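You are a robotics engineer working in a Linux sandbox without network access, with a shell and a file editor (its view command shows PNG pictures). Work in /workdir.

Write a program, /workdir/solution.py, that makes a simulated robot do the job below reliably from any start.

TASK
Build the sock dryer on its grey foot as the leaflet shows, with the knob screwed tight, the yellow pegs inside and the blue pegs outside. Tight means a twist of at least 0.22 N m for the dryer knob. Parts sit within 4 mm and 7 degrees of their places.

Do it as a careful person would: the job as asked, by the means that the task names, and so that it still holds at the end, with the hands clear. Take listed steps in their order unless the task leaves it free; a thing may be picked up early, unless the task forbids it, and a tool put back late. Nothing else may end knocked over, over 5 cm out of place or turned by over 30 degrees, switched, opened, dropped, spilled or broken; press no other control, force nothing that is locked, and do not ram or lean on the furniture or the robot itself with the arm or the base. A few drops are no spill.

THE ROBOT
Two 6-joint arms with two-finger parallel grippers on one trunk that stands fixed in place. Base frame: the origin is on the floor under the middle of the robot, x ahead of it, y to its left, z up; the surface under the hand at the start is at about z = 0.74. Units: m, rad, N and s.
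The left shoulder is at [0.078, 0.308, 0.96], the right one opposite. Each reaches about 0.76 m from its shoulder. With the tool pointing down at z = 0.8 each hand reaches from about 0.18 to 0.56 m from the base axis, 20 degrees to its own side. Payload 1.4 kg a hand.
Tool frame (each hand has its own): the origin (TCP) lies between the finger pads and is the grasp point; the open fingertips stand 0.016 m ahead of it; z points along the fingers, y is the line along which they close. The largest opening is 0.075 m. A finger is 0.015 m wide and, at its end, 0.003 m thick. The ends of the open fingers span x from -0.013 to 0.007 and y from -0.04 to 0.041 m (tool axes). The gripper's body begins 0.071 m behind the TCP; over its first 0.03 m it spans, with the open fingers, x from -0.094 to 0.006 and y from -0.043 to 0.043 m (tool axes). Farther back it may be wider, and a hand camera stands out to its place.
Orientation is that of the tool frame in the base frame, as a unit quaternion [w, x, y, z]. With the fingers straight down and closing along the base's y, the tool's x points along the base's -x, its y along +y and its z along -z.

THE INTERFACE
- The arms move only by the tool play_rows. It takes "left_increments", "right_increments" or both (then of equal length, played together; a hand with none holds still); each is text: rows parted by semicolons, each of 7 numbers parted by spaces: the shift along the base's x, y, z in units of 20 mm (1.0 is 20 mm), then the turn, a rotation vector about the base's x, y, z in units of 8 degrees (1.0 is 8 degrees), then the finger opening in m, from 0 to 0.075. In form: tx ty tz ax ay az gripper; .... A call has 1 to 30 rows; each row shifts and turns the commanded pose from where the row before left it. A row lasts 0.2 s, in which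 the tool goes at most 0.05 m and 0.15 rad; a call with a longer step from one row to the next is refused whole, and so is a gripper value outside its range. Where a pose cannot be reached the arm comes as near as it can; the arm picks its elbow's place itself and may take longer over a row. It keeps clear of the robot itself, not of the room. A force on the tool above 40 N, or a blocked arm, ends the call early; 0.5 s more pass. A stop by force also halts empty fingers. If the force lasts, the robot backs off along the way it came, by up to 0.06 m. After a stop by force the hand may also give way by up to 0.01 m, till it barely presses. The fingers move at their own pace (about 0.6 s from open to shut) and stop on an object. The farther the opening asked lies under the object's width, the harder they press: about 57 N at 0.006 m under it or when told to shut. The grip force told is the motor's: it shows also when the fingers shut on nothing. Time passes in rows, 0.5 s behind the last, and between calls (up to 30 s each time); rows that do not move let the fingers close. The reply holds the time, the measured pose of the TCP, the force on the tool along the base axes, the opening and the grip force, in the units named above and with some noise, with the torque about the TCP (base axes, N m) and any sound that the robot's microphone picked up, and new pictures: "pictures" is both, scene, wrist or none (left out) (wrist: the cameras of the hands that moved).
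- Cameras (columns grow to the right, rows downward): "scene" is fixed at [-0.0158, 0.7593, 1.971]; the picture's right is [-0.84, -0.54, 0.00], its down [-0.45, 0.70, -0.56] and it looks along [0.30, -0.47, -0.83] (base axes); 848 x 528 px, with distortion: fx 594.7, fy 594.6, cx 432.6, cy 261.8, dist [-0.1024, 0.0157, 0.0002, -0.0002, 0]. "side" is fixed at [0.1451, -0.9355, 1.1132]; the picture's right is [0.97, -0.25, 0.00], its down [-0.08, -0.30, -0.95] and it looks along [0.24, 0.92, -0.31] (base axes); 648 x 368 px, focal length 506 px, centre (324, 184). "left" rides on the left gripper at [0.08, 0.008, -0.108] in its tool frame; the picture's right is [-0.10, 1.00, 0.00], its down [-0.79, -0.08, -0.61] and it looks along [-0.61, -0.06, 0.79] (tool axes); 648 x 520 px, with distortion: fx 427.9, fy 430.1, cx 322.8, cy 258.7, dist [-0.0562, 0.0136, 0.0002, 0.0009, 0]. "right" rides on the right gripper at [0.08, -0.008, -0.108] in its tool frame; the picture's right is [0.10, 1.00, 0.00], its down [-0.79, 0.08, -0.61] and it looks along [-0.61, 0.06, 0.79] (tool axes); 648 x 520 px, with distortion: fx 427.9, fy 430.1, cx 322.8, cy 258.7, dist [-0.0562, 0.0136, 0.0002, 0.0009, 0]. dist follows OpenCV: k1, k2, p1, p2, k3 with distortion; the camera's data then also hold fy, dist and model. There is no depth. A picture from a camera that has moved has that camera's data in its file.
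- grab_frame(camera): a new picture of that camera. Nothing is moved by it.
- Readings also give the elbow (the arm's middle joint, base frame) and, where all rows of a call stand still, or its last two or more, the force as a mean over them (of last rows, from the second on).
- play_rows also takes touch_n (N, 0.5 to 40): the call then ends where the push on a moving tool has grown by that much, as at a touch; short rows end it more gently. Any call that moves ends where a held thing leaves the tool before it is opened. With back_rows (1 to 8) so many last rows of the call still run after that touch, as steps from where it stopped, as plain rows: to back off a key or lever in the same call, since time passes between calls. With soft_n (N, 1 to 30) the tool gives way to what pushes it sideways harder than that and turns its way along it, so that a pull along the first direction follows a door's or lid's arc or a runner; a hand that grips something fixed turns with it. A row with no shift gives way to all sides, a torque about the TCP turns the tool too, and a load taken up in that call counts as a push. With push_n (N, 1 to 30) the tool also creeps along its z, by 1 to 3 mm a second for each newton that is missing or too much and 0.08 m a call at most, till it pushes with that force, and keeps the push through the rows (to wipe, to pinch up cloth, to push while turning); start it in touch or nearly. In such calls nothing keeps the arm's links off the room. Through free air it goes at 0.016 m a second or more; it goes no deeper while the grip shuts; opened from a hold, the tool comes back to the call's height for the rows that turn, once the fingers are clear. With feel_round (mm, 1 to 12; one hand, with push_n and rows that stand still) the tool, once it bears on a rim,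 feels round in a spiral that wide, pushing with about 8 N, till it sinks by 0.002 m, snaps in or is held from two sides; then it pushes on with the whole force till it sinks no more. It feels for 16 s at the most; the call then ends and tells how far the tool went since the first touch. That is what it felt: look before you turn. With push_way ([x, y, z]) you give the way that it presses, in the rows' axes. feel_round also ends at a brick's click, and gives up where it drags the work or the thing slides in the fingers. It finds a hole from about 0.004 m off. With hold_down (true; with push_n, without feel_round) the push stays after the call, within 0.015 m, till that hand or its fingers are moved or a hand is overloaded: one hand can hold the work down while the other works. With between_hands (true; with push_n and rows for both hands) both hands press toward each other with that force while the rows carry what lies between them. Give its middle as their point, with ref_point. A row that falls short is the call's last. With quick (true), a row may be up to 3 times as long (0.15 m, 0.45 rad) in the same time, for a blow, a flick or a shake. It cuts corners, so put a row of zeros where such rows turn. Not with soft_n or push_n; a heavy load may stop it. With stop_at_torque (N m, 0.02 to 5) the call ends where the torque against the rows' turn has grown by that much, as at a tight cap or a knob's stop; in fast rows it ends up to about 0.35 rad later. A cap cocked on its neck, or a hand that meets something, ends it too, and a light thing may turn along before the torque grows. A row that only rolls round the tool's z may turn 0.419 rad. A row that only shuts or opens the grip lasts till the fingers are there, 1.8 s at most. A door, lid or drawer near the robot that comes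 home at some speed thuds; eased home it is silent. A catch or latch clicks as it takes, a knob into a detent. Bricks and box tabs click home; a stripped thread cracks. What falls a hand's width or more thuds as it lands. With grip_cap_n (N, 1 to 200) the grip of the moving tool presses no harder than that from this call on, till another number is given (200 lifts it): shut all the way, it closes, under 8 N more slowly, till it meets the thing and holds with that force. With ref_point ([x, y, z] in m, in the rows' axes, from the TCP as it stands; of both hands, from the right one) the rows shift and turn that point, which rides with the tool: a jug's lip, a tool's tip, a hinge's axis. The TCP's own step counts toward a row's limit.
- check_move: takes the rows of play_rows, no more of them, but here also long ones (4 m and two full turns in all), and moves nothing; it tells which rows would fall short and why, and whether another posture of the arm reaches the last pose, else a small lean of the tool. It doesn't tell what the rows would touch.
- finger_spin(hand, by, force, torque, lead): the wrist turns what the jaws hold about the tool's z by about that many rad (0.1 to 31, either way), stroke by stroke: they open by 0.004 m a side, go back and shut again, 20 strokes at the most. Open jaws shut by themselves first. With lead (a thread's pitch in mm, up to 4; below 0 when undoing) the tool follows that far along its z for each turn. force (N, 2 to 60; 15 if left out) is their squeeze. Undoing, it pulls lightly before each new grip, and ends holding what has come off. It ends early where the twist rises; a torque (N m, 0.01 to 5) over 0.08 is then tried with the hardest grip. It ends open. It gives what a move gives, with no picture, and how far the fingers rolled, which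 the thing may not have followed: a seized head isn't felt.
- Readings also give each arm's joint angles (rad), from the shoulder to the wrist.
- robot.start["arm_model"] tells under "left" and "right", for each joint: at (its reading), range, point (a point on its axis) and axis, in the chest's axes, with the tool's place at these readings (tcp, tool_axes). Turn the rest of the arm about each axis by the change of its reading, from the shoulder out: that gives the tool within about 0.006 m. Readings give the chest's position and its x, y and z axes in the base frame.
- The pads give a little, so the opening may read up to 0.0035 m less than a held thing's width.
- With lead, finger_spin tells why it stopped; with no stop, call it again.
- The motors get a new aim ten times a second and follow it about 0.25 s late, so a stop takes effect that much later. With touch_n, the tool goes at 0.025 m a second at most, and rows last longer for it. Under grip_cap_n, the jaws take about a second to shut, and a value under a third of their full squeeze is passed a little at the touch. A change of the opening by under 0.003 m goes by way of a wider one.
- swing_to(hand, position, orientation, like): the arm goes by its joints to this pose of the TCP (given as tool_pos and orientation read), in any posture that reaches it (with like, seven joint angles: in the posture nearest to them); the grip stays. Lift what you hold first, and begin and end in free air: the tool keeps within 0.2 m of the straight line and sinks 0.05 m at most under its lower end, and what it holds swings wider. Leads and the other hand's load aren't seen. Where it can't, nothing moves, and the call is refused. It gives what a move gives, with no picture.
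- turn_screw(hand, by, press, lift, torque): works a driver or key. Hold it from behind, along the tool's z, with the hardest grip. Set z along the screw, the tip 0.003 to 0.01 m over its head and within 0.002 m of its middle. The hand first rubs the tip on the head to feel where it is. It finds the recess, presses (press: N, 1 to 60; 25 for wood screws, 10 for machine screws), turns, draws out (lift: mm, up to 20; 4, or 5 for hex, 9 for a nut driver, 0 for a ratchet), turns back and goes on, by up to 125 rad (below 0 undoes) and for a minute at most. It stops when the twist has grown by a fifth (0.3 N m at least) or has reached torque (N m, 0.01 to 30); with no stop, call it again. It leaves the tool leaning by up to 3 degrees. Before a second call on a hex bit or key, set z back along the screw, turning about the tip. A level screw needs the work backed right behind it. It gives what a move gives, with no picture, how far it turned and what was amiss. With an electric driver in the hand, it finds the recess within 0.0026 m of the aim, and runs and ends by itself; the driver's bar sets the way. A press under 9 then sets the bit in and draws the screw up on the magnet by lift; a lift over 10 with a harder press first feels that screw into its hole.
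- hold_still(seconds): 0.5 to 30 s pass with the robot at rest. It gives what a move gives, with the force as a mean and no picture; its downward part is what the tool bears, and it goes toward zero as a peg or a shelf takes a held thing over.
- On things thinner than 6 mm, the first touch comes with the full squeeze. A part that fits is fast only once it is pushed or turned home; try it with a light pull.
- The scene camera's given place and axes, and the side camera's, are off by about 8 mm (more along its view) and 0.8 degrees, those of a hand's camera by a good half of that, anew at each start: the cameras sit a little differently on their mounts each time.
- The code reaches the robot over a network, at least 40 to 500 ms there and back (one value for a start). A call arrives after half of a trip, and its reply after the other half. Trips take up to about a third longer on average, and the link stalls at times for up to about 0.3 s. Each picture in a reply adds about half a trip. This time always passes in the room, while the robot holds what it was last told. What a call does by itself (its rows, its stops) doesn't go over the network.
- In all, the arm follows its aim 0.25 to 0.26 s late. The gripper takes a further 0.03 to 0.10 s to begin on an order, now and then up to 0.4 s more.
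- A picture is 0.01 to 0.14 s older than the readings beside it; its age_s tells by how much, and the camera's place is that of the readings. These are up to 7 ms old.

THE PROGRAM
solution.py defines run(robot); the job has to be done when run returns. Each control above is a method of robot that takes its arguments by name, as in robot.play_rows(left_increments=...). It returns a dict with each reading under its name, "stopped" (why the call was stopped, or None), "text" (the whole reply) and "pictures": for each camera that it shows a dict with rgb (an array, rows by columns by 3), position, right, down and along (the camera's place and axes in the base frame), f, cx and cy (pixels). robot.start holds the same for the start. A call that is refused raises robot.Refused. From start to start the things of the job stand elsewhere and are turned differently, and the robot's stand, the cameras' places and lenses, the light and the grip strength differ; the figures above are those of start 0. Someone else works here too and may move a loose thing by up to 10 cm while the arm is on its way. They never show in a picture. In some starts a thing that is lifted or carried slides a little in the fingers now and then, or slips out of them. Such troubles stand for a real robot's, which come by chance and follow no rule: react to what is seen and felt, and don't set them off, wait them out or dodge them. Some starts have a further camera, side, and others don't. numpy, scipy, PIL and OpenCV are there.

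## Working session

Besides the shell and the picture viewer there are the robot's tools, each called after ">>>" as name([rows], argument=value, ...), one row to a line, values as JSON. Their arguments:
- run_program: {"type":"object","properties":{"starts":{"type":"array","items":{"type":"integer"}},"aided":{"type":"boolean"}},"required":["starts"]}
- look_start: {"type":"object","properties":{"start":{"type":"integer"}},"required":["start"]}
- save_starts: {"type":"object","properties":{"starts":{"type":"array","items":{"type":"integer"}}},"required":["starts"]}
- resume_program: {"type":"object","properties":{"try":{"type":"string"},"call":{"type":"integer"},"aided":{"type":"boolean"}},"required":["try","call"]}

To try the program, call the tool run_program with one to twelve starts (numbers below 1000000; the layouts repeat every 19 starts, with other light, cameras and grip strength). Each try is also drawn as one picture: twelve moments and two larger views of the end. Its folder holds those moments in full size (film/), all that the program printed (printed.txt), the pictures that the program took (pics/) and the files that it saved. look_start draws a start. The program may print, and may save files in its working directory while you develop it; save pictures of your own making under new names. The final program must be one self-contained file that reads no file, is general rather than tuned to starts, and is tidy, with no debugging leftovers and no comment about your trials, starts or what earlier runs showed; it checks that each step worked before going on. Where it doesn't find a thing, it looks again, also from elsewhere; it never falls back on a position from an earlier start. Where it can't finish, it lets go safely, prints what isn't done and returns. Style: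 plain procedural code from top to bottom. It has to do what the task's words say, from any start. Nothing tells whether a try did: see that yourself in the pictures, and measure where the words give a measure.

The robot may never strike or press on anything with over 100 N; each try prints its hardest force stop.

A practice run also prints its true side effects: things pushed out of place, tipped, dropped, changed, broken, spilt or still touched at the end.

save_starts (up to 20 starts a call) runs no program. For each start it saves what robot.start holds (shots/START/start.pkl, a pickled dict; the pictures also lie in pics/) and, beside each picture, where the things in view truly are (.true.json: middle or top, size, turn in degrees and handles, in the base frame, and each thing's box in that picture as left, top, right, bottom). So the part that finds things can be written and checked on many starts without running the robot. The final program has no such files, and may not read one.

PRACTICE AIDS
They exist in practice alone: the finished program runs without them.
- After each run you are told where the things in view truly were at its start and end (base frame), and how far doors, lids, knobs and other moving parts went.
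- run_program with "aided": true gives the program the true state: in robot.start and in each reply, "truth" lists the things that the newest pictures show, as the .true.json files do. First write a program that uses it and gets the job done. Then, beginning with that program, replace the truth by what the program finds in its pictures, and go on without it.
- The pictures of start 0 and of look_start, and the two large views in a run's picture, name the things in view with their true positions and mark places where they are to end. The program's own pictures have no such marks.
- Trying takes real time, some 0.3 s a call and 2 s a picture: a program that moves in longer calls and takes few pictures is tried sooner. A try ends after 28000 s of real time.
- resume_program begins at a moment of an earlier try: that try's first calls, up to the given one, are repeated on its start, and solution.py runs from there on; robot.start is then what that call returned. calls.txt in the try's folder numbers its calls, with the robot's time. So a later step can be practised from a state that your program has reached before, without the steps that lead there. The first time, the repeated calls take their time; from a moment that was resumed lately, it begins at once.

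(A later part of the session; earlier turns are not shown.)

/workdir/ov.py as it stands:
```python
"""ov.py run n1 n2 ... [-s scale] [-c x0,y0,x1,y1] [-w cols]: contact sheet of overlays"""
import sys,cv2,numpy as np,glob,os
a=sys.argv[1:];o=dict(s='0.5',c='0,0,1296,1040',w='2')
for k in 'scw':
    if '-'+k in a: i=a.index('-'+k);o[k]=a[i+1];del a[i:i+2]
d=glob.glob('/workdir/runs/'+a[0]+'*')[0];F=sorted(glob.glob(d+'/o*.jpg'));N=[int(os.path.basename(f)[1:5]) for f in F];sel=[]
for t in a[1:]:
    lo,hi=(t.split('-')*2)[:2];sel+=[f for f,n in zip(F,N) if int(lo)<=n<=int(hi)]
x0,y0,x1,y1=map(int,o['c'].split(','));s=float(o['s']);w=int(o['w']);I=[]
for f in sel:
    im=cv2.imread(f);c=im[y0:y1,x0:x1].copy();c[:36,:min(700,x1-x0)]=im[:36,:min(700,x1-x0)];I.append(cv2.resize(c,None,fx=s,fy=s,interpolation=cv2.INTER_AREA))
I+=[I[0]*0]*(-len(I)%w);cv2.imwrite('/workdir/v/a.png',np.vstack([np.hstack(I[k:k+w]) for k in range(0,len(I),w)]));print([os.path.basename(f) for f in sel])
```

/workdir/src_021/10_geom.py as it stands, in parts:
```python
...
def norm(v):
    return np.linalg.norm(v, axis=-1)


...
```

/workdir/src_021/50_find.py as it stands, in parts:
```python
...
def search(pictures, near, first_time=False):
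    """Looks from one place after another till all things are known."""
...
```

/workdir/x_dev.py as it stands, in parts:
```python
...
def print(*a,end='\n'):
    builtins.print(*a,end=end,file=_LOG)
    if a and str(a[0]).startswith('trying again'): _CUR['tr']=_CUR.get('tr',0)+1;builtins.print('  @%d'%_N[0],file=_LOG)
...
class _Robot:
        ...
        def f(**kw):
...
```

```bash
cd /workdir && cat > t60.py <<'E'
import glob,re,sys,numpy as np,pickle
# peg insertions: sight slope, first peck, home offsets
rows=[]
for d in sorted(glob.glob('runs/'+sys.argv[1]+'*')):
    L=open(d+'/log.txt').read()
    steps=re.split(r'== step ',L)[1:]
    calls=[int(re.search(r'call (\d+)',s).group(1)) for s in steps]+[9999]
    F={int(f[-8:-4]):f for f in glob.glob(d+'/f0*.pkl')}
    for s,a,b in zip(steps,calls,calls[1:]):
        if not s.startswith(('yellow','blue')): continue
        sl=None
        for n in sorted(F):
            if a<n<=b:
                p=pickle.load(open(F[n],'rb'));H=p['snap'][0][p['pic']['hand']]
                if H['holds'] and H['place']:
                    T=p['snap'][1][H['holds']]['T'];tip=T[:3,3]-0.052*T[:3,2];w=tip-p['pic']['T'][:3,3];w/=np.linalg.norm(w)
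                    sl=(np.degrees(np.arcsin(-w[2])),abs(w@T[:3,1]),abs(w@T[:3,0]));break
        home=re.findall(r'align \w (\d+) (\d+) n\d+ \[[^\]]*\]\n  home \[([^\]]*)\]',s)
        rows.append((sl or (0,0,0),s.count('peck'),s.count('draw'),s.count('sway 2'),home[-1] if home else None,d[-2:],s[:8].strip()))
rows.sort(key=lambda r:r[0][0])
for r in rows: print('%3.0f y%.1f x%.1f'%r[0],r[1:4],*(r[4] or ''),r[5],r[6])
E
python t60.py 021
```

```text
 30 y0.9 x0.1 (1, 0, 0) 85 62 -1.   0.8 -0.5 61 blue 4 c
 30 y0.9 x0.0 (1, 1, 0) 74 81 4.5 3.6 1.2 58 blue 4 c
 32 y0.9 x0.0 (1, 0, 0) 85 85 -1.2  0.3  1.9 69 blue 4 c
 33 y0.8 x0.0 (1, 1, 0) 94 86 1.7 0.9 0.2 58 yellow 4
 33 y0.8 x0.1 (1, 0, 0) 81 80 -0.7 -0.9 -0.6 61 yellow 3
 34 y0.1 x0.8 (1, 1, 0) 61 yellow 4
 34 y0.0 x0.8 (1, 1, 0) 67 yellow 4
 34 y0.0 x0.8 (1, 1, 0) 58 yellow 3
 34 y0.0 x0.8 (1, 1, 0) 67 blue 4 c
 35 y0.1 x0.8 (1, 0, 0) 65 70 -2.9  1.6 -0.6 61 blue 3 c
 35 y0.1 x0.8 (1, 1, 0) 85 63  6.3  3.8 -2.5 68 yellow 3
 35 y0.1 x0.8 (1, 0, 0) 60 blue 4 c
 35 y0.0 x0.8 (1, 1, 0) 59 blue 4 c
 35 y0.0 x0.8 (1, 0, 0) 66 yellow 4
 35 y0.0 x0.8 (1, 0, 0) 67 blue 3 c
 35 y0.8 x0.1 (1, 0, 0) 79 69 -2.9 -0.2  0.2 66 blue 4 c
 35 y0.0 x0.8 (1, 0, 0) 77 73 -0.6  1.4 -1.  66 blue 3 c
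 36 y0.1 x0.8 (1, 0, 0) 68 blue 4 c
 36 y0.1 x0.8 (1, 1, 0) 68 blue 3 c
 36 y0.0 x0.8 (1, 0, 0) 69 blue 3 c
 36 y0.0 x0.8 (1, 0, 0) 69 yellow 4
 36 y0.1 x0.8 (1, 0, 0) 64 yellow 3
 36 y0.0 x0.8 (1, 0, 0) 100 89  1.5  1.9 -0.4 58 blue 3 c
 36 y0.1 x0.8 (1, 0, 0) 89 100 -2.5  2.  -0.6 60 blue 3 c
 36 y0.0 x0.8 (1, 0, 0) 59 blue 3 c
 37 y0.1 x0.8 (1, 0, 0) 86 85  2.  -2.  -0.9 64 blue 4 c
 37 y0.0 x0.8 (1, 0, 0) 59 yellow 4
 37 y0.1 x0.8 (1, 0, 0) 86 61  4.4  5.8 -3.7 64 yellow 4
 37 y0.0 x0.8 (1, 0, 0) 63 blue 4 c
 38 y0.1 x0.8 (1, 1, 0) 64 blue 3 c
 38 y0.0 x0.8 (1, 0, 0) 63 blue 3 c
 38 y0.0 x0.8 (1, 0, 0) 80 86 -1.5  0.7 -0.3 65 blue 3 c
 38 y0.8 x0.1 (1, 1, 0) 78 57 0.6 0.9 0.4 61 blue 2 c
 38 y0.0 x0.8 (1, 0, 0) 89 85 -0.2 -2.2  0.5 65 blue 4 c
 38 y0.0 x0.8 (1, 1, 0) 63 yellow 4
 38 y0.0 x0.8 (1, 0, 0) 63 yellow 3
 38 y0.0 x0.8 (1, 0, 0) 70 68  3.2  4.6 -3.  65 yellow 3
 38 y0.8 x0.0 (1, 0, 0) 95 91  0.4 -0.2  0.2 67 yellow 3
 39 y0.8 x0.1 (1, 1, 0) 95 92 -0.2  1.3 -0.2 60 yellow 4
 39 y0.8 x0.1 (1, 1, 0) 94 94 -1.  -1.3  0.4 66 yellow 3
 40 y0.8 x0.0 (1, 1, 0) 98 91 -1.3 -1.3  0.2 59 yellow 3
 40 y0.8 x0.0 (1, 1, 0) 97 90 -1.6 -2.3 -0.5 69 yellow 3
 41 y0.0 x0.7 (1, 0, 0) 88 88  2.4  0.2 -0.  58 yellow 2
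 41 y0.7 x0.0 (1, 0, 0) 93 87  0.7 -1.8  0.9 58 blue 2 c
 42 y0.1 x0.7 (1, 0, 0) 60 yellow 2
 42 y0.1 x0.7 (1, 1, 0) 93 75  4.3 -1.3  1.4 61 yellow 2
 42 y0.0 x0.7 (1, 1, 0) 88 79  1.9 -0.9  0.9 67 yellow 2
 42 y0.7 x0.1 (1, 0, 0) 91 86 -0.1 -0.9 -0.4 61 yellow 1
 42 y0.0 x0.7 (1, 0, 0) 84 74 -2.7 -0.   1.2 66 blue 2 c
 43 y0.1 x0.7 (1, 0, 0) 84 98 -3.   1.5  0.6 60 yellow 3
 43 y0.0 x0.7 (1, 1, 0) 80 76  0.2 -0.   0.5 66 yellow 2
 43 y0.0 x0.7 (1, 0, 0) 96 93  0.5 -0.1  0.4 69 yellow 1
 43 y0.7 x0.1 (1, 0, 0) 89 90  0.9 -2.7  1.  60 blue 2 c
 43 y0.7 x0.1 (1, 0, 0) 93 94  0.7 -1.6  0.5 68 blue 2 c
 43 y0.7 x0.0 (1, 1, 0) 83 82 -0.6  0.8 -0.9 59 blue 2 c
 44 y0.1 x0.7 (1, 1, 0) 85 86  0.2  0.5 -0.9 68 yellow 2
 44 y0.1 x0.7 (1, 0, 0) 84 75  1.2 -1.9  0.3 68 yellow 4
 44 y0.7 x0.0 (1, 0, 0) 95 90  0.1 -3.6 -0.9 69 yellow 2
 44 y0.1 x0.7 (1, 1, 0) 64 blue 2 c
 44 y0.0 x0.7 (1, 0, 0) 91 91 -2.1  0.7  1.1 69 blue 2 c
 45 y0.7 x0.0 (1, 1, 0) 97 94 -0.6 -1.1  0.5 58 blue 1 c
 45 y0.1 x0.7 (1, 0, 0) 83 85 -1.6  0.1 -0.  64 yellow 2
 45 y0.7 x0.0 (1, 1, 0) 98 97  1.   0.8 -0.2 58 yellow 1
 45 y0.0 x0.7 (1, 0, 0) 91 89 -1.5  1.  -0.1 65 yellow 2
 45 y0.7 x0.0 (1, 0, 0) 94 89  0.8 -2.6  1.4 67 blue 1 c
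 45 y0.0 x0.7 (1, 0, 0) 83 89 -0.4 -0.4 -0.3 59 yellow 2
 45 y0.0 x0.7 (1, 0, 0) 87 93  1.7 -0.9  0.2 65 yellow 4
 45 y0.7 x0.0 (1, 0, 0) 92 96 -0.2 -1.   1.1 67 blue 2 c
 46 y0.7 x0.1 (1, 0, 0) 88 89 0.3 0.  0.3 61 blue 1 c
 46 y0.7 x0.0 (1, 0, 0) 95 96 0.8 0.2 0.2 67 yellow 1
 46 y0.7 x0.1 (1, 0, 0) 93 96  0.2 -0.3  0.6 60 yellow 1
 46 y0.7 x0.1 (1, 1, 0) 91 91 -0.1 -0.5 -0.2 66 blue 1 c
 46 y0.0 x0.7 (1, 0, 0) 88 82 -3.8  0.7 -0.1 63 yellow 2
 46 y0.7 x0.1 (1, 0, 0) 96 91 -0.6  0.   0.5 66 yellow 1
 46 y0.7 x0.1 (1, 1, 0) 94 98  0.5  1.8 -0.2 68 yellow 1
 47 y0.7 x0.1 (1, 0, 0) 91 95  0.3 -1.2  0.4 68 blue 1 c
 47 y0.7 x0.1 (1, 0, 0) 91 94 -0.7 -1.2  0.6 60 blue 1 c
 47 y0.7 x0.1 (1, 1, 0) 91 98  0.7 -1.3 -0.4 64 yellow 1
 47 y0.7 x0.0 (1, 0, 0) 98 96  0.1 -0.1  1.5 59 yellow 1
 47 y0.7 x0.1 (1, 1, 0) 95 96  1.2 -1.  -0.8 64 blue 1 c
 47 y0.7 x0.0 (1, 1, 0) 91 91  1.2 -1.2 -0.3 69 blue 1 c
 47 y0.7 x0.0 (1, 0, 0) 96 99 0.1 0.7 0.3 65 yellow 1
 48 y0.7 x0.0 (1, 0, 0) 92 95 0.3 0.6 0.7 59 blue 1 c
 48 y0.7 x0.0 (1, 0, 0) 96 96  0.8 -2.2  1.7 65 blue 2 c
 48 y0.7 x0.0 (1, 0, 0) 96 94 -0.5  1.6  0.5 63 yellow 1
 48 y0.7 x0.0 (1, 0, 0) 81 93 -0.7  2.8  0.9 63 blue 2 c
 49 y0.7 x0.0 (1, 1, 0) 93 96 0.1 0.2 0.3 65 blue 1 c
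 49 y0.7 x0.0 (1, 0, 0) 87 95 1.5 0.9 1.1 63 blue 1 c
```

```bash
cd /workdir && grep -h -B1 -E "draw (yellow|blue)" runs/021*/log.txt | grep -v '^--' | sed -E 's/\[[-0-9. ]+\. *\]//g; s/ +/ /g' | paste - - | sed -E 's/peck (yellow|blue)[0-9]//; s/draw (yellow|blue)[0-9] .//' | cut -c1-150
```

```text
  r [ 0.3 -0.4 54.5] [-0.4 4.1 50.8] 	  [-1.1 -5.3 53.2] [-2.2 9.1 49.1] [-2. -1. 37.6] 
  r [ 0.1 2. 56.2] [-4.4 3. 50.3] 	  [ 0.5 9.1 49.4] 
  r [-0.2 -0.2 54.5] [ 4.9 3.8 50.4] 	  [-0.1 -4.9 53.8] [ 0.7 11.2 52.7] [-1.7 -1.3 34.6] 
  r [ 0.3 0.3 54.4] [-2.3 5.5 49.1] 	  [-0.3 -5.5 52.3] [-0.3 12.4 49.8] [-0.6 -2.5 36.7] 
  r [ 1.2 0.6 57.3] [ 5.8 4.6 48.9] 	  [ 3.9 21.4 54.1] [-0.7 -0.1 32.3] 
  r [-0.2 -0.5 54.9] [-3. -4.1 51.2] 	  [-0.1 -3.9 54.6] [ 0.6 8.5 46.4] [ 3.7 7.3 37.1] 
  r [ 0.5 -0.6 55.3] [-0.7 -1.1 48.1] 	  [ 0.6 -4.4 52.8] [-1.2 11. 44.9] [-3.5 8.1 35.8] 
  r [ 0.3 -0.4 54.5] 	  [ 0.2 -4.6 51.6] [-0.1 15.9 47.2] [-2.3 3.3 31.8] 
  r [-0. 0. 55.5] [ 3.3 2.6 50.2] 	  [ 0.1 12.9 52.2] [-1.8 1.5 37.3] 
  r [ 0.1 0.5 54.7] [ 2.2 -2.2 48.1] 	  [ 0.4 -4.8 52.4] [-1.9 11.9 45.2] 
  r [ 0.6 -0.5 54.6] [-4.7 3.7 49.6] 	  [-2.1 -3.3 51.6] [-2. 10.7 49.4] 
  r [-0.6 0.3 55.2] [-1.4 -2.8 48.6] 	  [ 0.6 -4.7 52.8] [-1.2 11.8 44.4] [-4.7 8.6 35.1] 
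  r [-0.2 0.1 54.5] [ 4.2 -2.9 50.9] 	  [-0. -4.5 53.8] [-2.3 9.4 45.8] [-5.5 6.4 35.8] 
  r [-0.4 -0.5 56.2] [-0.1 -5.5 50.5] 	  [-0.3 11.7 45.6] [ 3.2 8.7 36.6] 
  r [ 0.5 0.2 54.5] [ 0. -5.4 49.8] 	  [-0.2 -4.4 52.9] [ 1.4 11.3 44.2] [ 3.3 8.5 35.1] 
  r [ 0.3 -0.2 54.5] [ 1.2 -3. 50.1] 	  [-0.3 9.6 49.4] [-4.7 5.7 37.8] 
  r [ 4.2 4. 49.3] 	  [-0.1 -4.2 52.4] [-3.7 1.8 31.6] 
  r [-1. 4.4 49.8] 	  [-0.1 -4.3 52.9] [-0.2 16.5 48.4] [-0.3 1.1 37.9] 
  r [-0.1 -0.2 54.3] [ 1.7 -4.2 49.8] 	  [-0.8 9.8 45.9] [-3.3 7.4 37.4] 
  r [ 1.9 1.8 53.4] [-0.8 -0.7 45.2] 	  [-0.3 -5. 52.4] [ 2. 5.9 36.7] 
  r [-0.1 0.7 54.3] [-0.2 -4.9 50.1] 	  [ 0.1 -3.9 53.5] [ 1.3 6. 37.8] 
  r [-0.7 1.7 55.8] [-1.4 1.8 50.6] 	  [-0.4 -4.5 53.8] [ 1.8 6.5 47.7] [ 4.2 0.4 38.7] 
  r [-0.1 0.2 53.7] [-5.5 2.6 50.9] 	  [-0.7 -4.3 54.8] [-1.2 8.6 50.5] [ 5.5 1. 34.3] 
  r [ 0.1 -0.1 54.5] [-2.4 -3.6 49.4] 	  [ 0. -4.5 52.4] [ 2.6 14.1 43.2] [ 4.4 6.4 38.2] 
  r [-0. -0. 55.4] [-0.8 4.2 50.8] 	  [ 0.4 -4.9 54.1] [-0.7 8. 48.5] [ 0.2 -0.7 38.1] 
  r [ 0.2 -0.5 54.9] [-1.4 2.2 49.9] 	  [ 0.5 -4.3 52.9] [-0.1 8.9 47.4] [ 3.6 0.7 37.6] 
  r [-0.3 -0.3 55.3] [ 4.6 4.1 50.3] 	  [-0.5 -4.4 53.6] [-1.1 9.5 48.8] [-2.8 1.5 33.7] 
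  r [-0.2 0.5 51.9] [ 4.3 3.4 47.3] 	  [-0.4 -5.7 51.3] [-0.4 13.2 47.4] [-2.1 3.4 31.4] 
  r [ 0.4 -0.4 55.8] [-3.5 -3.9 50.1] 	  [ 0.9 -2.8 52.5] [-0.2 8.7 45.4] [ 2.7 7.4 35.7] 
  r [ 0.2 -0.1 54.5] [ 2.9 -4.8 48.7] 	  [ 1.4 -4.4 52.1] [ 1.8 13.7 43.5] [ 2.5 9.5 36.4] 
```

```bash
cd /workdir && for s in 66 67 61 68 63; do echo "--- $s"; grep -E '^(take|aside|trying|== step arm|  moved|  meet|  SLID|looking|not found)' runs/021_start$s/log.txt | awk '/step arm/{p=1} /take knob/{p=0} p' | cut -c1-70 | tr '\n' ';'; echo; done
```

```text
--- 66
== step arm 1 call 133 pics 36 cpu 81;take arm1 right 0.5;== step arm 2 call 164 pics 43 cpu 84;take arm0 right 1.9;  SLID arm0 [ 0. -0. -0.  0. -4. -0.] 81;  meet [5. 5. 1. 0. 0. 1.] 94;== step arm 3 call 206 pics 52 cpu 92;take arm2 right 1.8;  meet [ 1.  2. -2. -0. -0. -0.] 99;== step arm 4 call 245 pics 61 cpu 98;aside arm3 right 0.9;  SLID arm3 [ 35.  -0.  14. -64.   3. 167.] 98;take arm3 right 2.8;  moved [  -1.    1.   -0. -178.  -17.    1.];trying again: the arm3 lies otherwise than thought;take arm3 right 1.3;  meet [ -0.  -6.   3. 169.  -3. -60.] 86;trying again: the arm3 sits otherwise in the fingers than thought;trying again: cannot see the arm3 in the fingers;trying again: cannot see the arm3 in the fingers;take arm3 right 4.3;trying again: no way to hand the arm3 over;trying again: no way to hand the arm3 over;trying again: no way to hand the arm3 over;trying again: no way to hand the arm3 over;take arm3 left 3.3;  meet [-2.  1. -3. -1. -0. -0.] 89;
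--- 67
== step arm 1 call 141 pics 37 cpu 47;take arm1 right 0.5;== step arm 2 call 166 pics 44 cpu 49;take arm2 right 1.1;trying again: the left hand cannot see the arm2;trying again: the left hand cannot see the arm2;  meet [ 1. 11.  2. -1. -0. -2.] 82;trying again: the arm2 sits otherwise in the fingers than thought;  SLID arm2 [ 1. -2. -7.  1.  6. -0.] 91;  meet [ 1.  9.  4. -2.  1. -4.] 82;== step arm 3 call 222 pics 59 cpu 65;take arm0 right 2.5;  meet [-0.  3. -4.  0. -0. -0.] 86;== step arm 4 call 259 pics 68 cpu 69;take arm3 right 1.8;  meet [ 2. 11. -0. -0. -0. -1.] 77;
--- 61
== step arm 1 call 185 pics 44 cpu 52;take arm0 right 0.7;== step arm 2 call 210 pics 51 cpu 56;take arm1 right 1.2;  meet [ 3.  3. -1. -0.  1.  0.] 97;== step arm 3 call 253 pics 60 cpu 62;take arm2 right 1.5;  meet [ 3.  7. -3.  0.  0.  1.] 83;== step arm 4 call 289 pics 69 cpu 68;aside arm3 right 0.5;aside arm3 right 0.5;take arm3 right 3.7;trying again: no way to hand the arm3 over;trying again: no way to hand the arm3 over;  meet [-0.  2. -4. -0. -1. -0.] 99;
--- 68
== step arm 1 call 152 pics 37 cpu 45;take arm0 right 0.4;== step arm 2 call 180 pics 43 cpu 47;take arm1 right 1.2;  meet [-4.  3.  2. -0.  0. -0.] 85;== step arm 3 call 222 pics 52 cpu 53;take arm2 right 2.1;  meet [-1.  6.  2. -0.  1. -1.] 90;== step arm 4 call 264 pics 61 cpu 58;aside arm3 right 5.8;trying again: could not grip the arm3;aside arm3 right 6.6;trying again: the arm3 is not where it was;take arm3 right 3.1;  meet [-6. -2. -1.  0.  0. -0.] 88;
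--- 63
== step arm 1 call 170 pics 43 cpu 78;take arm0 right 0.5;== step arm 2 call 196 pics 49 cpu 81;take arm3 right 1.6;  meet [ 2. -2. -2.  1. -1.  2.] 93;== step arm 3 call 259 pics 62 cpu 87;take arm1 right 2.6;  meet [-5.  2. -5.  0. -1. -1.] 70;== step arm 4 call 300 pics 71 cpu 92;take arm2 left 1.6;  meet [-1.  4.  2. -0.  0. -1.] 97;
```

```bash
cd /workdir && sed -n '/== step arm 4/,/== step knob/p' runs/021_start66/log.txt | grep -vE 'align|peck|push|home|sway' | tr '\n' ';' | cut -c1-1200; echo; python ov.py 021_start66 246-300 -s 0.36 -w 4
```

```text
== step arm 4 call 245 pics 61 cpu 98;aside arm3 right 0.9;  SLID arm3 [ 35.  -0.  14. -64.   3. 167.] 98;take arm3 right 2.8;  moved [  -1.    1.   -0. -178.  -17.    1.];trying again: the arm3 lies otherwise than thought;  @263;take arm3 right 1.3;  meet [ -0.  -6.   3. 169.  -3. -60.] 86;trying again: the arm3 sits otherwise in the fingers than thought;  @278;trying again: cannot see the arm3 in the fingers;  @281;trying again: cannot see the arm3 in the fingers;  @283;take arm3 right 4.3;trying again: no way to hand the arm3 over;  @302;trying again: no way to hand the arm3 over;  @302;trying again: no way to hand the arm3 over;  @302;trying again: no way to hand the arm3 over;  @302;take arm3 left 3.3;  meet [-2.  1. -3. -1. -0. -0.] 89;;    check arm3 unseen;    check arm3 83 91 [ 0.1 -0.1  0.7];== step knob 1 call 363 pics 87 cpu 123;

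['o0247.jpg', 'o0253.jpg', 'o0260.jpg', 'o0263.jpg', 'o0265.jpg', 'o0272.jpg', 'o0275.jpg', 'o0278.jpg', 'o0281.jpg', 'o0283.jpg', 'o0290.jpg', 'o0293.jpg']
```

View /workdir/v/a.png

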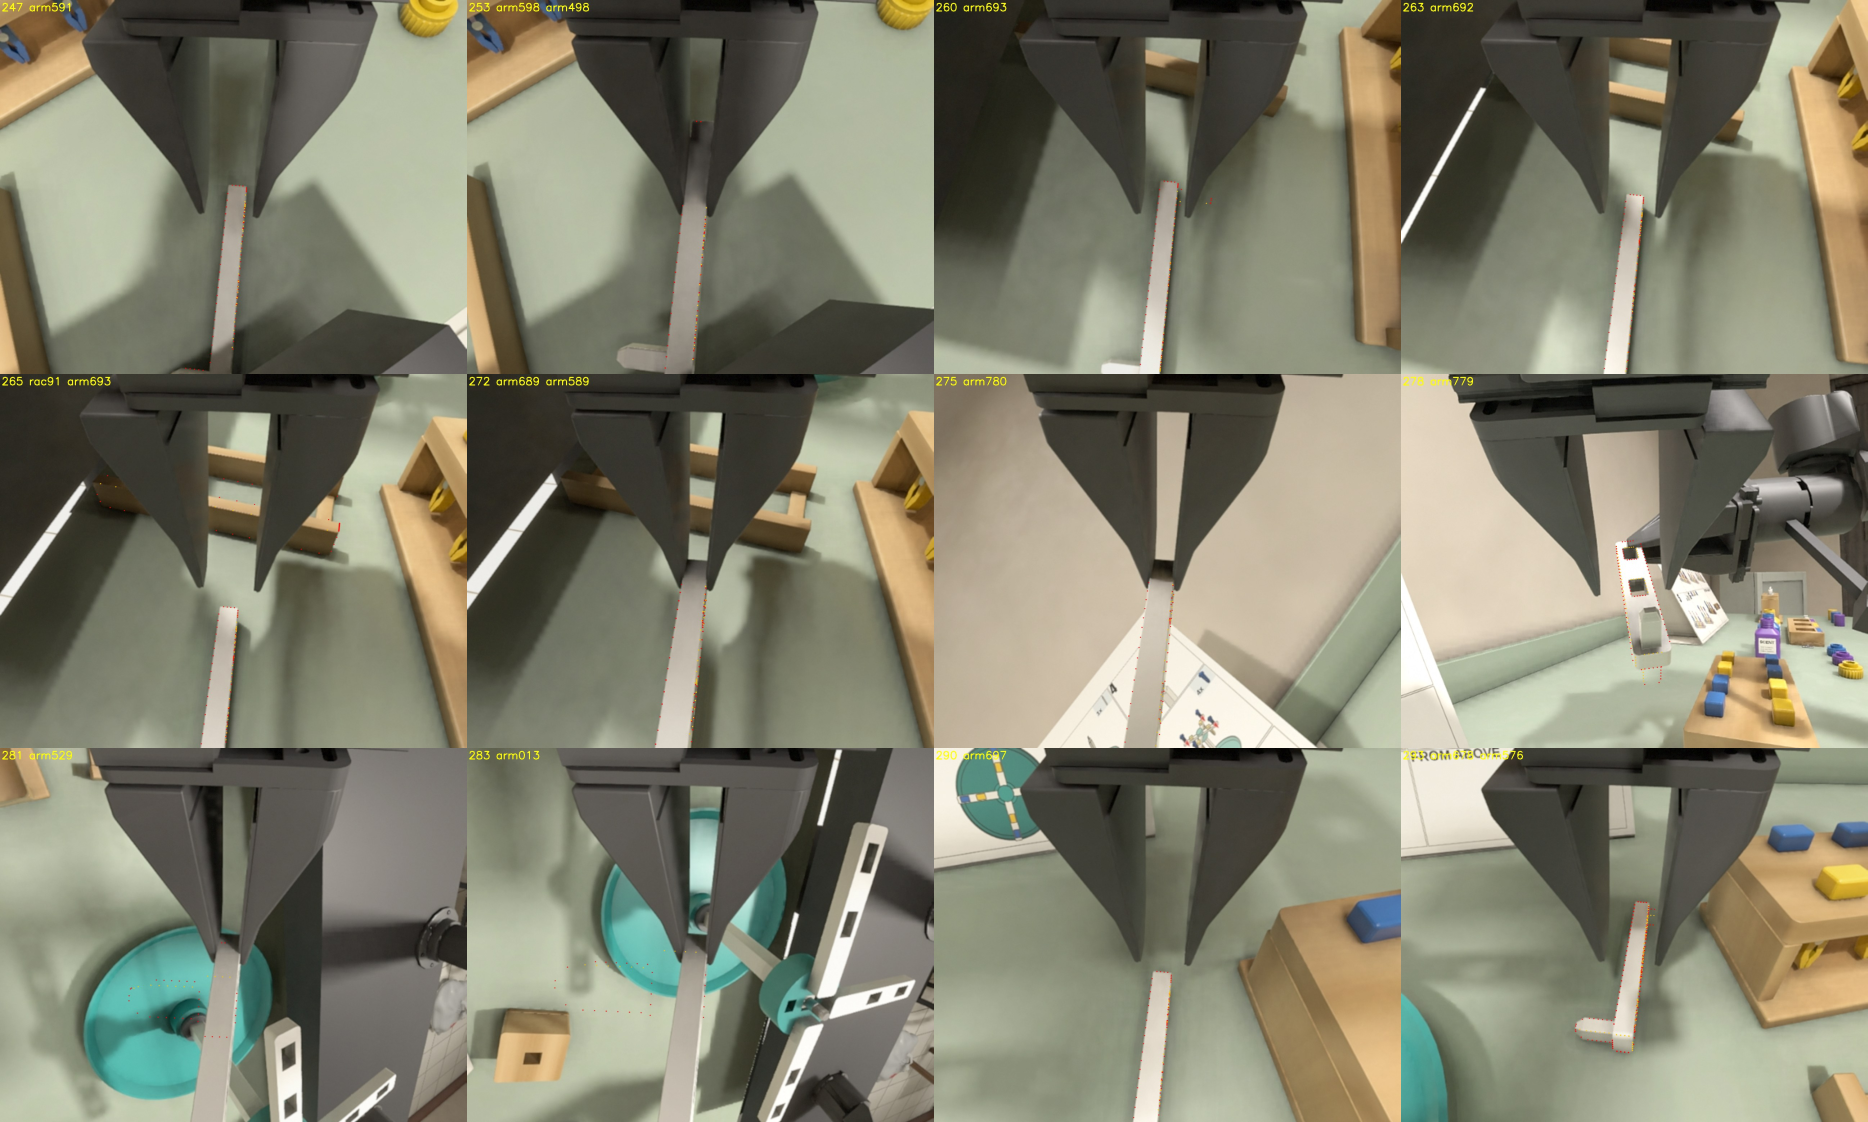

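```bash
cd /workdir && cat src/30_vision.py; cat du.py
```

```text
# ---------------------------------------------------------------- fitting drawings to pictures

VAGUE = np.diag(np.repeat([0.05, 0.5], 3) ** -2)
NO_FIT = dict(score=0, match=0, count=0, shown=0, evidence=-99, lead=-99)


def ramp(value, low, high):
    return np.clip((value - low) / (high - low), 0, 1)


def chroma(rgb, blur):
    g = np.log(cv2.GaussianBlur(rgb.astype(np.float32), (0, 0), blur) + 4)
    return g[..., 0] - g[..., 1], g[..., 2] - g[..., 1]


def layers(pic):
    """The picture's tones (times 50) and how much each pixel has of each colour (0 to 255)."""
    if 'layers' not in pic:
        g = np.sqrt(pic['rgb'].astype(np.float32) / 255 + 0.01) * 100
        tones = g @ np.array([[1 / 3, 1.5, 0.75], [1 / 3, -1.5, 0.75], [1 / 3, 0, -1.5]], np.float32)
        a, b = (c - np.float32(t) for c, t in zip(chroma(pic['rgb'], 0.9), HANDS[pic['hand']]['table_colour']))
        yellow = ramp(-b, 0.5, 0.75) * ramp(a, 0, 0.1)
        colours = [ramp(-a, 0.12, 0.3) * ramp(b, 0.26, 0.19),
                   ramp(a + b, 0.05, 0.12) * ramp(np.abs(a - 0.08), 0.16, 0.1) * ramp(np.abs(b - 0.13), 0.19, 0.14),
                   yellow, ramp(b, 0.25, 0.4) * ramp(-a, 0, 0.12), ramp(a, 0.15, 0.24) * ramp(-b, 0.05, 0.15) * (1 - yellow)]
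        pic['layers'] = (cv2.GaussianBlur(tones, (0, 0), 0.6) * 50).astype(np.int16), (np.array(colours) * 255).astype(np.uint8)
    return pic['layers']


def project(pic, X):
    """Pixels of the points X, given in the camera's frame."""
    x, y = (X[..., k] / np.maximum(X[..., 2], 1e-4) for k in (0, 1))
    k1, k2, p1, p2 = pic.get('dist', np.zeros(5))[:4]
    r2 = np.minimum(x * x + y * y, 2.0)
    s = 1 + k1 * r2 + k2 * r2 * r2
    return np.stack([pic['f'] * (x * s + 2 * p1 * x * y + p2 * (r2 + 2 * x * x)) + pic['cx'],
                     pic.get('fy', pic['f']) * (y * s + p1 * (r2 + 2 * y * y) + 2 * p2 * x * y) + pic['cy']], -1)


def sight_line(pic, uv):
    K = np.array([[pic['f'], 0, pic['cx']], [0, pic.get('fy', pic['f']), pic['cy']], [0, 0, 1.0]])
    xy = cv2.undistortPoints(np.array([[uv]], float), K, np.array(pic.get('dist', np.zeros(5)), float))
    return np.r_[xy.ravel(), 1]


def in_picture(pic, X, uv, border=3):
    height, width = pic['rgb'].shape[:2]
    return (X[..., 2] > 0.02) & (uv > border).all(-1) & (uv < [width - 1 - border, height - 1 - border]).all(-1)


def hidden(eye, X, solids, grow=-0.0003):
    """Which of the points X have one of the solids between them and the eye."""
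    ray = X - eye
    out = np.zeros(len(X), bool)
    for planes in solids:
        speed = ray @ planes[:, :3].T
        speed[np.abs(speed) < 1e-12] = 1e-12
        t = -(planes[:, :3] @ eye + planes[:, 3] - grow) / speed
        enter, leave = np.where(speed < 0, t, 0).max(1), np.where(speed > 0, t, 9).min(1)
        out |= (enter < leave) & (enter < 1 - 0.001 / norm(ray)) & (leave > 0)
    return out


def covered(pic, X, covers):
    """Which points (base frame) are behind one of the covers: (solids, pose, margin)."""
    out = np.zeros(len(X), bool)
    for solids, T, grow in covers:
        back = inv(T)
        out[~out] = hidden(carry(back, pic['T'][:3, 3]), carry(back, X[~out]), solids, grow)
    return out


def outline(pic, model, T, covers):
    """The model's visible edge points: rows, points (part frame), pixels, outward normals, whether a crease."""
    E = model['edges']
    along, A, B, radius, kind = E[:, 3:6], E[:, 6:9], E[:, 9:12], E[:, 12:13], E[:, 13]
    view = inv(pic['T']) @ T
    eye = inv(view)[:3, 3]
    v = unit(eye - E[:, :3])
    a, b, end_on = (A * v).sum(1), (B * v).sum(1), (along * v).sum(1)
    out = unit(np.cross(along, v))
    out *= np.where(kind == ROUND, A[:, 0], np.sign((out * (A + B)).sum(1)))[:, None]
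    toward = unit(v - along * end_on[:, None])
    s = np.clip(radius / np.maximum(((eye - E[:, :3]) * toward).sum(1), 1e-4)[:, None], 0, 0.9)
    crease = (a > 0) & (b > 0) & (kind != ROUND)
    X = E[:, :3] + radius * np.where(crease[:, None], unit(A + B), out * np.sqrt(1 - s * s) + toward * s)
    uv = project(pic, carry(view, X))
    facing = np.choose(kind.astype(int), [np.maximum(a, b), 1, np.minimum(a, b) - 0.12, -a * b]) > 0
    rows = np.nonzero(facing & (np.abs(end_on) < 0.97) & in_picture(pic, carry(view, X), uv))[0]
    rows = rows[~hidden(eye, X[rows], model['solids'])]
    rows = rows[~covered(pic, carry(T, X[rows]), covers)]
    X, uv = X[rows], uv[rows]
    tangent, outward = (project(pic, carry(view, X + 1e-4 * d[rows])) - uv for d in (along, out))
    normal = unit(tangent[:, ::-1] * [1, -1])
    normal *= np.where((outward * normal).sum(1) < 0, -1, 1)[:, None]
    return rows, X, uv, normal, crease[rows]


def colour_at(pic, colour, uv):
    maps = layers(pic)[1]
    u, v = (np.clip(uv[..., k].round().astype(int), 0, maps.shape[2 - k] - 1) for k in (0, 1))
    return maps[colour, v, u] / 255


def nearest_edges(pic, uv, normal, colour, crease, span):
    """For each point: the offset of the likeliest edge along its normal, and how far to trust it."""
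    s = np.arange(-span - 1.5, span + 1.6, 0.5)
    track = uv[:, None] + s[None, :, None] * normal[:, None]
    tones = 0
    for k in (-1.5, 0, 1.5):
        at = (track + k * (normal[:, ::-1] * [1, -1])[:, None]).astype(np.float32)
        tones = tones + cv2.remap(layers(pic)[0], at[..., 0], at[..., 1], cv2.INTER_LINEAR, borderMode=cv2.BORDER_REPLICATE) / 150
    slope = norm(tones[:, 2:] - tones[:, :-2])
    inside, outside = (colour_at(pic, colour[:, None], track[:, 2:-2] + k * normal[:, None]) for k in (-2.2, 2.2))
    liking = (0.3 + 0.7 * inside) * (1 - 0.4 * outside * ~crease[:, None])
    peak = (slope[:, 1:-1] >= slope[:, 2:]) & (slope[:, 1:-1] > slope[:, :-2])
    merit = peak * np.sqrt(np.minimum(slope[:, 1:-1], 12)) * liking * np.exp(-0.5 * (s[2:-2] / (0.6 * span)) ** 2)
    k, r = merit.argmax(1), np.arange(len(uv))
    before, top, after = slope[r, k], slope[r, k + 1], slope[r, k + 2]
    offset = s[k + 2] + np.clip(0.25 * (before - after) / np.minimum(before - 2 * top + after, -1e-6), -0.5, 0.5)
    return offset, ramp(top, 0.5, 2.5) * (merit.max(1) > 0), inside[r, k]


def fit(pic, model, guess, axes, doubt, covers, start=None, spans=(6, 4, 3, 2, 2)):
    """Refines a pose. doubt: how far the guess may be off along and about the axes of the frame 'axes'."""
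    to_camera, from_part = inv(pic['T']) @ axes, inv(axes) @ guess
    x = np.zeros(6) if start is None else twist(inv(axes) @ start @ inv(from_part))
    prior = np.diag(np.asarray(doubt, float) ** -2)
    for span in spans:
        rows, X, uv, normal, crease = outline(pic, model, axes @ delta(x) @ from_part, covers)
        if len(rows) < 12:
            return dict(NO_FIT, T=guess)
        offset, trust, inside = nearest_edges(pic, uv, normal, model['edges'][rows, 14].astype(int), crease, span)
        J = np.array([((project(pic, carry(to_camera @ delta(x + e) @ from_part, X)) - uv) * normal).sum(1) / 1e-6
                      for e in np.eye(6) * 1e-6]).T
        share, step = np.where(crease, 0.35, 1.0), np.zeros(6)
        for power in (1, 1, 2, 2):
            weight = 0.5 * trust * share * (0.4 + 0.6 * inside) / (1 + ((J @ step - offset) / (0.25 * span)) ** 2) ** power
            H = J.T @ (J * weight[:, None])
            step = np.linalg.solve(H + prior, J.T @ (weight * offset) - prior @ x)
        x = x + step
    good = ramp(np.abs(J @ step - offset), 1.3, 0.6) * ramp(trust, 0, 0.4) * share
    unbiased = x + np.linalg.solve(H + VAGUE, J.T @ (weight * (offset - J @ step)))
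    tinted = (good * (0.3 + 0.7 * ramp(inside, 0, 0.5))).sum()
    spill = (colour_at(pic, model['edges'][rows, 14].astype(int), uv + 4 * normal) * ~crease).sum()
    return dict(T=axes @ delta(x) @ from_part, score=tinted / share.sum(), match=good.sum() / share.sum(), count=good.sum(),
                evidence=0.85 * (good.sum() + tinted) - 0.7 * share.sum() - 1.5 * spill, lead=2 * good.sum() - share.sum(), shown=len(rows),
                strain=np.sqrt(x @ prior @ x), axes=axes, spread=np.linalg.inv(H + prior),
                unbiased=axes @ delta(unbiased) @ from_part, information=H + VAGUE)


def scan(pic, model, poses, reach, covers):
    """Slides each pose over the picture by up to reach pixels; gives (match, pose), the best first."""
    drawn = [(T, outline(pic, model, T, covers)) for T in poses]
    drawn = [(T, o) for T, o in drawn if len(o[0]) >= 12]
    if not drawn:
        return []
    tones, colours = layers(pic)
    pixels = np.vstack([o[2] for _, o in drawn])
    corner = pixels.min(0).astype(int) - 5 - reach
    size = pixels.max(0).astype(int) + 6 + reach - corner
    used = np.unique(model['edges'][:, 14]).astype(int)
    move = np.c_[np.eye(2), -corner].astype(np.float32)
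    patch = cv2.warpAffine(tones, move, tuple(size), borderMode=cv2.BORDER_REPLICATE).astype(np.float32) / 50
    patch = cv2.GaussianBlur(patch, (0, 0), 0.8)
    gx, gy = cv2.Sobel(patch, -1, 1, 0, scale=1 / 8), cv2.Sobel(patch, -1, 0, 1, scale=1 / 8)
    power = (gx * gx + gy * gy).sum(2)
    gain = 1 / ((np.sqrt(power) + 1e-3) * (np.sqrt(power) + 1.5))
    tint = cv2.warpAffine(colours[used].max(0), move, tuple(size)).astype(np.float32) / 255
    field = cv2.GaussianBlur(np.dstack([(gx * gx - gy * gy).sum(2) * gain, 2 * (gx * gy).sum(2) * gain, tint]), (0, 0), 1.0)
    found = []
    for T, (_, X, uv, normal, crease) in drawn:
        stencil = np.zeros((*(size - 2 * reach)[::-1], 3), np.float32)
        share = np.where(crease, 0.35, 1.0)
        for layer, side, value in ((0, 0, normal[:, 0] ** 2 - normal[:, 1] ** 2), (1, 0, 2 * normal.prod(1)),
                                   (2, -2.5, 0.5), (2, 3, -0.25 * ~crease)):
            u, v = (uv + side * normal - corner - reach).round().astype(int).T
            np.add.at(stencil[..., layer], (v, u), value * share / (share.sum() + 15))
        _, match, _, at = cv2.minMaxLoc(cv2.matchTemplate(field, stencil, cv2.TM_CCORR))
        middle = carry(inv(pic['T']) @ T, X.mean(0))
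        moved = sight_line(pic, project(pic, middle) + at - reach) * middle[2]
        found.append((match, shift(pic['T'][:3, :3] @ (moved - middle)) @ T))
    return sorted(found, key=lambda f: -f[0])


def take_picture(hand, pic=None):
    """A new picture of the hand's camera, with the camera's pose as well as it is known."""
    pic = dict(pic or STATE['robot'].grab_frame(camera=hand)['pictures'][hand], hand=hand)
    read = delta(twist(frame(pic['right'], pic['down'], pic['along'], pic['position']))) @ inv(CAMERA_MOUNT[hand])
    take_reading(hand, joints(hand, read))
    pic.update(q=HANDS[hand]['q'], width=HANDS[hand]['width'], other_tool=tool(OTHER[hand]), other_width=HANDS[OTHER[hand]]['width'])
    return place_camera(pic)


def place_camera(pic):
    pic['tool'] = tool_at(pic['hand'], pic['q'])
    pic['T'] = pic['tool'] @ HANDS[pic['hand']]['mount']
    return pic


def in_view(pic, points, covers):
    """Pixels of the points (base frame), and which of them are in view."""
    X = carry(inv(pic['T']), points)
    uv = project(pic, X)
    seen = in_picture(pic, X, uv) & (norm(X) < 0.62)
    seen[seen] = ~covered(pic, points[seen], covers)
    return uv, seen


def own_covers(pic, margin=0.6 * MM):
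    return [(gripper_solids(pic['width']), pic['tool'], margin), (PLATE_SOLIDS, EYE, 0.005)]


def learn_table_colour(hand, pictures):
    """Colours are judged against the bare table's."""
    grid = np.mgrid[0.2:0.62:0.01, -0.55:0.55:0.01, TABLE:TABLE + 0.5].reshape(3, -1).T
    samples = []
    for pic in pictures:
        uv, seen = in_view(pic, grid, own_covers(pic, 2 * MM))
        u, v = uv[seen].astype(int).T
        samples.append(np.stack([c[v, u] for c in chroma(pic['rgb'], 1.5)], -1))
    samples = np.vstack(samples)
    colour = max(samples[::25], key=lambda s: (norm(samples - s) < 0.04).sum())
    HANDS[hand]['table_colour'] = np.median(samples[norm(samples - colour) < 0.06], axis=0)


def learn_mount(hand, pictures):
    """Finds from the fingers' outline how the camera sits on the gripper."""
    fits = []
    for pic in pictures:
        model = draw_fingers(pic['width'])
        _, start = scan(pic, model, [pic['tool'] @ shift(UP * z) for z in np.arange(-16, 17, 2) * MM], 40, [])[0]
        found = fit(pic, model, pic['tool'], pic['T'], [0.006] * 3 + [0.005] * 3, [], start)
        fits.append((found['score'], twist(inv(found['T']) @ pic['T'])))
    fits.sort(key=lambda f: -f[0])
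    HANDS[hand]['mount'] = delta(np.median([f[1] for f in fits[:3]], axis=0))
from core import *
import core,pickle,os,time
np.set_printoptions(precision=2,suppress=True,linewidth=200)
if os.path.exists('/workdir/v/a.png'): os.remove('/workdir/v/a.png')
def rows(*R,out='v/a.png'):
    R=[np.hstack([np.pad(x,((0,max(y.shape[0] for y in r)-x.shape[0]),(0,0),(0,0))) for x in r]) for r in R];W=max(r.shape[1] for r in R)
    cv2.imwrite(out,np.vstack([np.pad(x,((0,0),(0,W-x.shape[1]),(0,0))) for x in R]))
def draw(p,items,sc=1,crop=None,text=''):
    im=cv2.resize((255*(p['rgb'][...,::-1]/255.)**0.75).astype(np.uint8),None,fx=sc,fy=sc,interpolation=cv2.INTER_CUBIC if sc>=1 else cv2.INTER_AREA);U=[]
    for m,T,cov in items:
        i,X,uv,nn,cr=outline(p,m,T,cov);U+=list(uv)
        for u,c in zip(uv,cr): cv2.circle(im,tuple((((u+.5)*sc-.5)*16).astype(int)),12,(0,200,255) if c else (0,0,255),-1,cv2.LINE_AA,4)
    if crop:
        c=((np.min(U,0)+np.max(U,0))/2*sc).astype(int) if U else np.array(im.shape[1::-1])//2
        im=np.pad(im,((crop[1],)*2,(crop[0],)*2,(0,0)))[c[1]:c[1]+2*crop[1],c[0]:c[0]+2*crop[0]]
    im=im[::-1,::-1].copy();cv2.putText(im,text,(4,14),0,.5,(0,255,255),1);return im
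class Fake: pass
def load_survey(s,run='009'):
    log=pickle.load(open(f'runs/{run}_start{s}/log.pkl','rb'));r=Fake();r.start=log[0];set_up(r)
    P=[take_picture(h,p) for r in log for h,p in r['pictures'].items() if h in SIDE]
    for p in P: p['other_tool']=shift([0,0,3])
    for h in SIDE:
        Ph=[p for p in P if p['hand']==h];learn_table_colour(h,Ph);learn_mount(h,Ph[:4])
    for p in P: place_camera(p)
    return P,log[0]['truth']
def truth_poses(t):
    """candidate poses for a truth entry"""
    n=t['name'].split();k=n[-1] if n[-1]!='peg' else n[0];B=shift(t['centre'])@turn(2,t['yaw']*DEG)
    mid=dict(foot=.026,dish=.013,post=.107,hub=.011,knob=.009,yellow=-.02,blue=-.02)
    if k!='arm': return k,[B@shift(-UP*mid[k])]
    o=shift([-.0475,0,.005])
    if t['tilt']>60: return k,[B@turn(0,s*np.pi/2)@o for s in(1,-1)]
    return k,[B@turn(1,t['tilt']*DEG)@o]
STARTS=(19,23,24,26,28,30,33,36)
def restore(D):
    P,H,A=D;HANDS.update(H);PARTS.clear();PARTS.update(A);return P
def fitdims(fn,par,free,views,spans=(8,6,4,3,3,2,2,2),sd=3.):
    """views: list of dict(pic,T,doubt,cov); each view has own pose with prior about T"""
    par=dict(par);p0=dict(par)
    for v in views: v['x']=np.zeros(6)
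    for span in spans:
        m=fn(**par);ms=[fn(**dict(par,**{k:par[k]+1e-3})) for k in free];H=np.eye(len(free))/sd**2;g=-np.array([par[k]-p0[k] for k in free])/sd**2;keep=[];res=[]
        for v in views:
            A=v.get('axes',shift(carry(v['T'],m['middle'])));pose=lambda x:A@delta(x)@inv(A)@v['T'];p=v['pic'];T=pose(v['x']);v['fit']=T
            r,X,uv,nn,cr=outline(p,m,T,v['cov'])
            if len(r)<12: continue
            off,tr,ins=nearest_edges(p,uv,nn,m['edges'][r,14].astype(int),cr,span);w=.5*tr*np.where(cr,.35,1)*(.4+.6*ins)/(1+(off/(.35*span))**2);res+=list(np.abs(off))
            Jp=np.array([((project(p,carry(inv(p['T'])@pose(v['x']+e),X))-uv)*nn).sum(1)/1e-6 for e in np.eye(6)*1e-6]).T;Jd=np.zeros((len(r),len(free)))
            for j,mj in enumerate(ms):
                r2,X2,uv2,_,_=outline(p,mj,T,v['cov']);_,a,b=np.intersect1d(r,r2,return_indices=True);Jd[a,j]=np.clip(((uv2[b]-uv[a])*nn[a]).sum(1)/1e-3,-9,9)
            pr=np.diag(np.array(v['doubt'])**-2.);Hp=np.linalg.inv(Jp.T@(Jp*w[:,None])+pr);gp=Jp.T@(w*off)-pr@v['x'];B=Jp.T@(Jd*w[:,None])
            H+=Jd.T@(Jd*w[:,None])-B.T@Hp@B;g+=Jd.T@(w*off)-B.T@Hp@gp;keep.append((v,Hp,gp,B))
        d=np.linalg.solve(H,g)
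        for j,k in enumerate(free): par[k]+=d[j]
        for v,Hp,gp,B in keep: v['x']=v['x']+Hp@(gp-B@d)
    print({k:round(float(v),2) for k,v in par.items()},'sd',np.sqrt(np.diag(np.linalg.inv(H))),'res %.2f'%np.median(res),len(keep))
    return par

def compare(truth):
    out=[]
    for t in truth:
        if 'peg' in t['name']: continue
        k,Ts=truth_poses(t);C=[(norm(error_about(middle_of(p),p['T'],T)[:3]),n,T) for n,p in PARTS.items() if p['kind']==k for T in Ts]
        if not C: out.append(k+':MISSING');continue
        C=[(d+.02*norm(twist(inv(T)@PARTS[n]['T'])[3:])*(k=='arm'),d,n,T) for d,n,T in C];_,d,n,T=min(C,key=lambda c:c[0]);r=twist(inv(T)@PARTS[n]['T'])[3:]
        a=norm(r) if k=='arm' else 0 if k=='dish' else abs(wrap(heading(PARTS[n]['T'])-heading(T),np.pi/2))
        out.append('%s:%.0f/%.0f%s'%(n,d*1000,a/DEG,'!!' if d>.013 or a>5*DEG else ''))
    return ' '.join(out)
import json
def layout(s):
    r=Fake();r.start=pickle.load(open(f'shots/{s}/start.pkl','rb'));set_up(r);seen={}
    for f in('scene','side','left','right'):
        f=f'shots/{s}/pics/000_{f}.true.json'
        if os.path.exists(f):
            for t in json.load(open(f))['things']: seen[tuple(t['centre'])]=t
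    pegs=[t for t in seen.values() if 'peg' in t['name']];c=np.mean([t['centre'] for t in pegs],0);n=0
    assert len(pegs)==8,(s,len(pegs))
    S=shift([c[0],c[1],TABLE])@turn(2,pegs[0]['yaw']*DEG);add_part('stand','stand',S)
    for k,(col,T) in enumerate(zip(STAND_PEGS,STAND_PLACES)): add_part(col+str(k),col,S@T,on='stand')
    for t in seen.values():
        if 'peg' in t['name']: continue
        k,Ts=truth_poses(t);name=k+str(n)*(k=='arm');n+=k=='arm';add_part(name,k,Ts[(s+n)%len(Ts)])
        if k=='post': add_part('block','block',Ts[0]@inv(POST_IN_BLOCK));PARTS['post']['on']='block'
    for h in SIDE: take_reading(h,joints(h,HOME[h]))
def seat_now(name,goal):
    on,seat=places_for(PARTS[name]['kind'])[goal];PARTS[name].update(T=PARTS[on]['T']@seat,on=on,state='fitted')
import glob,re
from PIL import Image
def load_cp(run,n):
    d=glob.glob('/workdir/runs/'+run+'*')[0];c=max(k for k in (int(os.path.basename(f)[2:-4]) for f in glob.glob(d+'/cp*.pkl')) if k<=n)
    k,_,S,H,A=pickle.load(open(f'{d}/cp{c}.pkl','rb'));STATE.update(S);HANDS.update(H);PARTS.clear();PARTS.update({n:dict(p,model=MODELS[p['kind']]) for n,p in A.items()});return d
def load_call(run,n,cp=True):
    d=load_cp(run,n) if cp else glob.glob('/workdir/runs/'+run+'*')[0];L={int(l.split()[0]):l for l in open(d+'/texts.txt')}
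    l=L[max(k for k in L if k<=n and 'tool_pos' in L[k])];r={}
    for f in l.split(' | '):
        m=re.search(r'((left|right)_[a-z_ ]+): (.*)',f)
        if m:
            try: r[m[1]]=eval(m[3])
            except: pass
    take_reply(r);h=re.search("'camera': '(\\w+)'",L[n])[1];off=min(L)-1
    G=[k for k in L if 'grab_frame' in L[k]];f=sorted(glob.glob(f'{d}/pics/*.png'),key=lambda f:int(os.path.basename(f).split('_')[0]))[G.index(n)-len(G)];p=json.load(open(f[:-3]+'json'));p['rgb']=np.array(Image.open(f))[...,:3]
    return take_picture(h,p)
def load_shot(run,n,restore=True):
    """picture n of a run with the state at that time, and its best fits"""
    d=glob.glob('/workdir/runs/'+run+'*')[0];D=pickle.load(open(f'{d}/f{n:04d}.pkl','rb'))
    if restore:
        load_cp(run,max(n,15));H,A=D['snap']
        for h in SIDE: HANDS[h].update(H[h])
        PARTS.clear();PARTS.update({k:dict(p,model=MODELS[p['kind']]) for k,p in A.items()})
    G=[int(l.split()[0]) for l in open(d+'/texts.txt') if ' grab_frame ' in l[:20]]
    f=sorted(glob.glob(f'{d}/pics/*.png'),key=lambda f:int(os.path.basename(f).split('_')[0]))[G.index(n)-len(G)]
    return dict(D['pic'],rgb=np.array(Image.open(f))[...,:3]),D['fits']
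```

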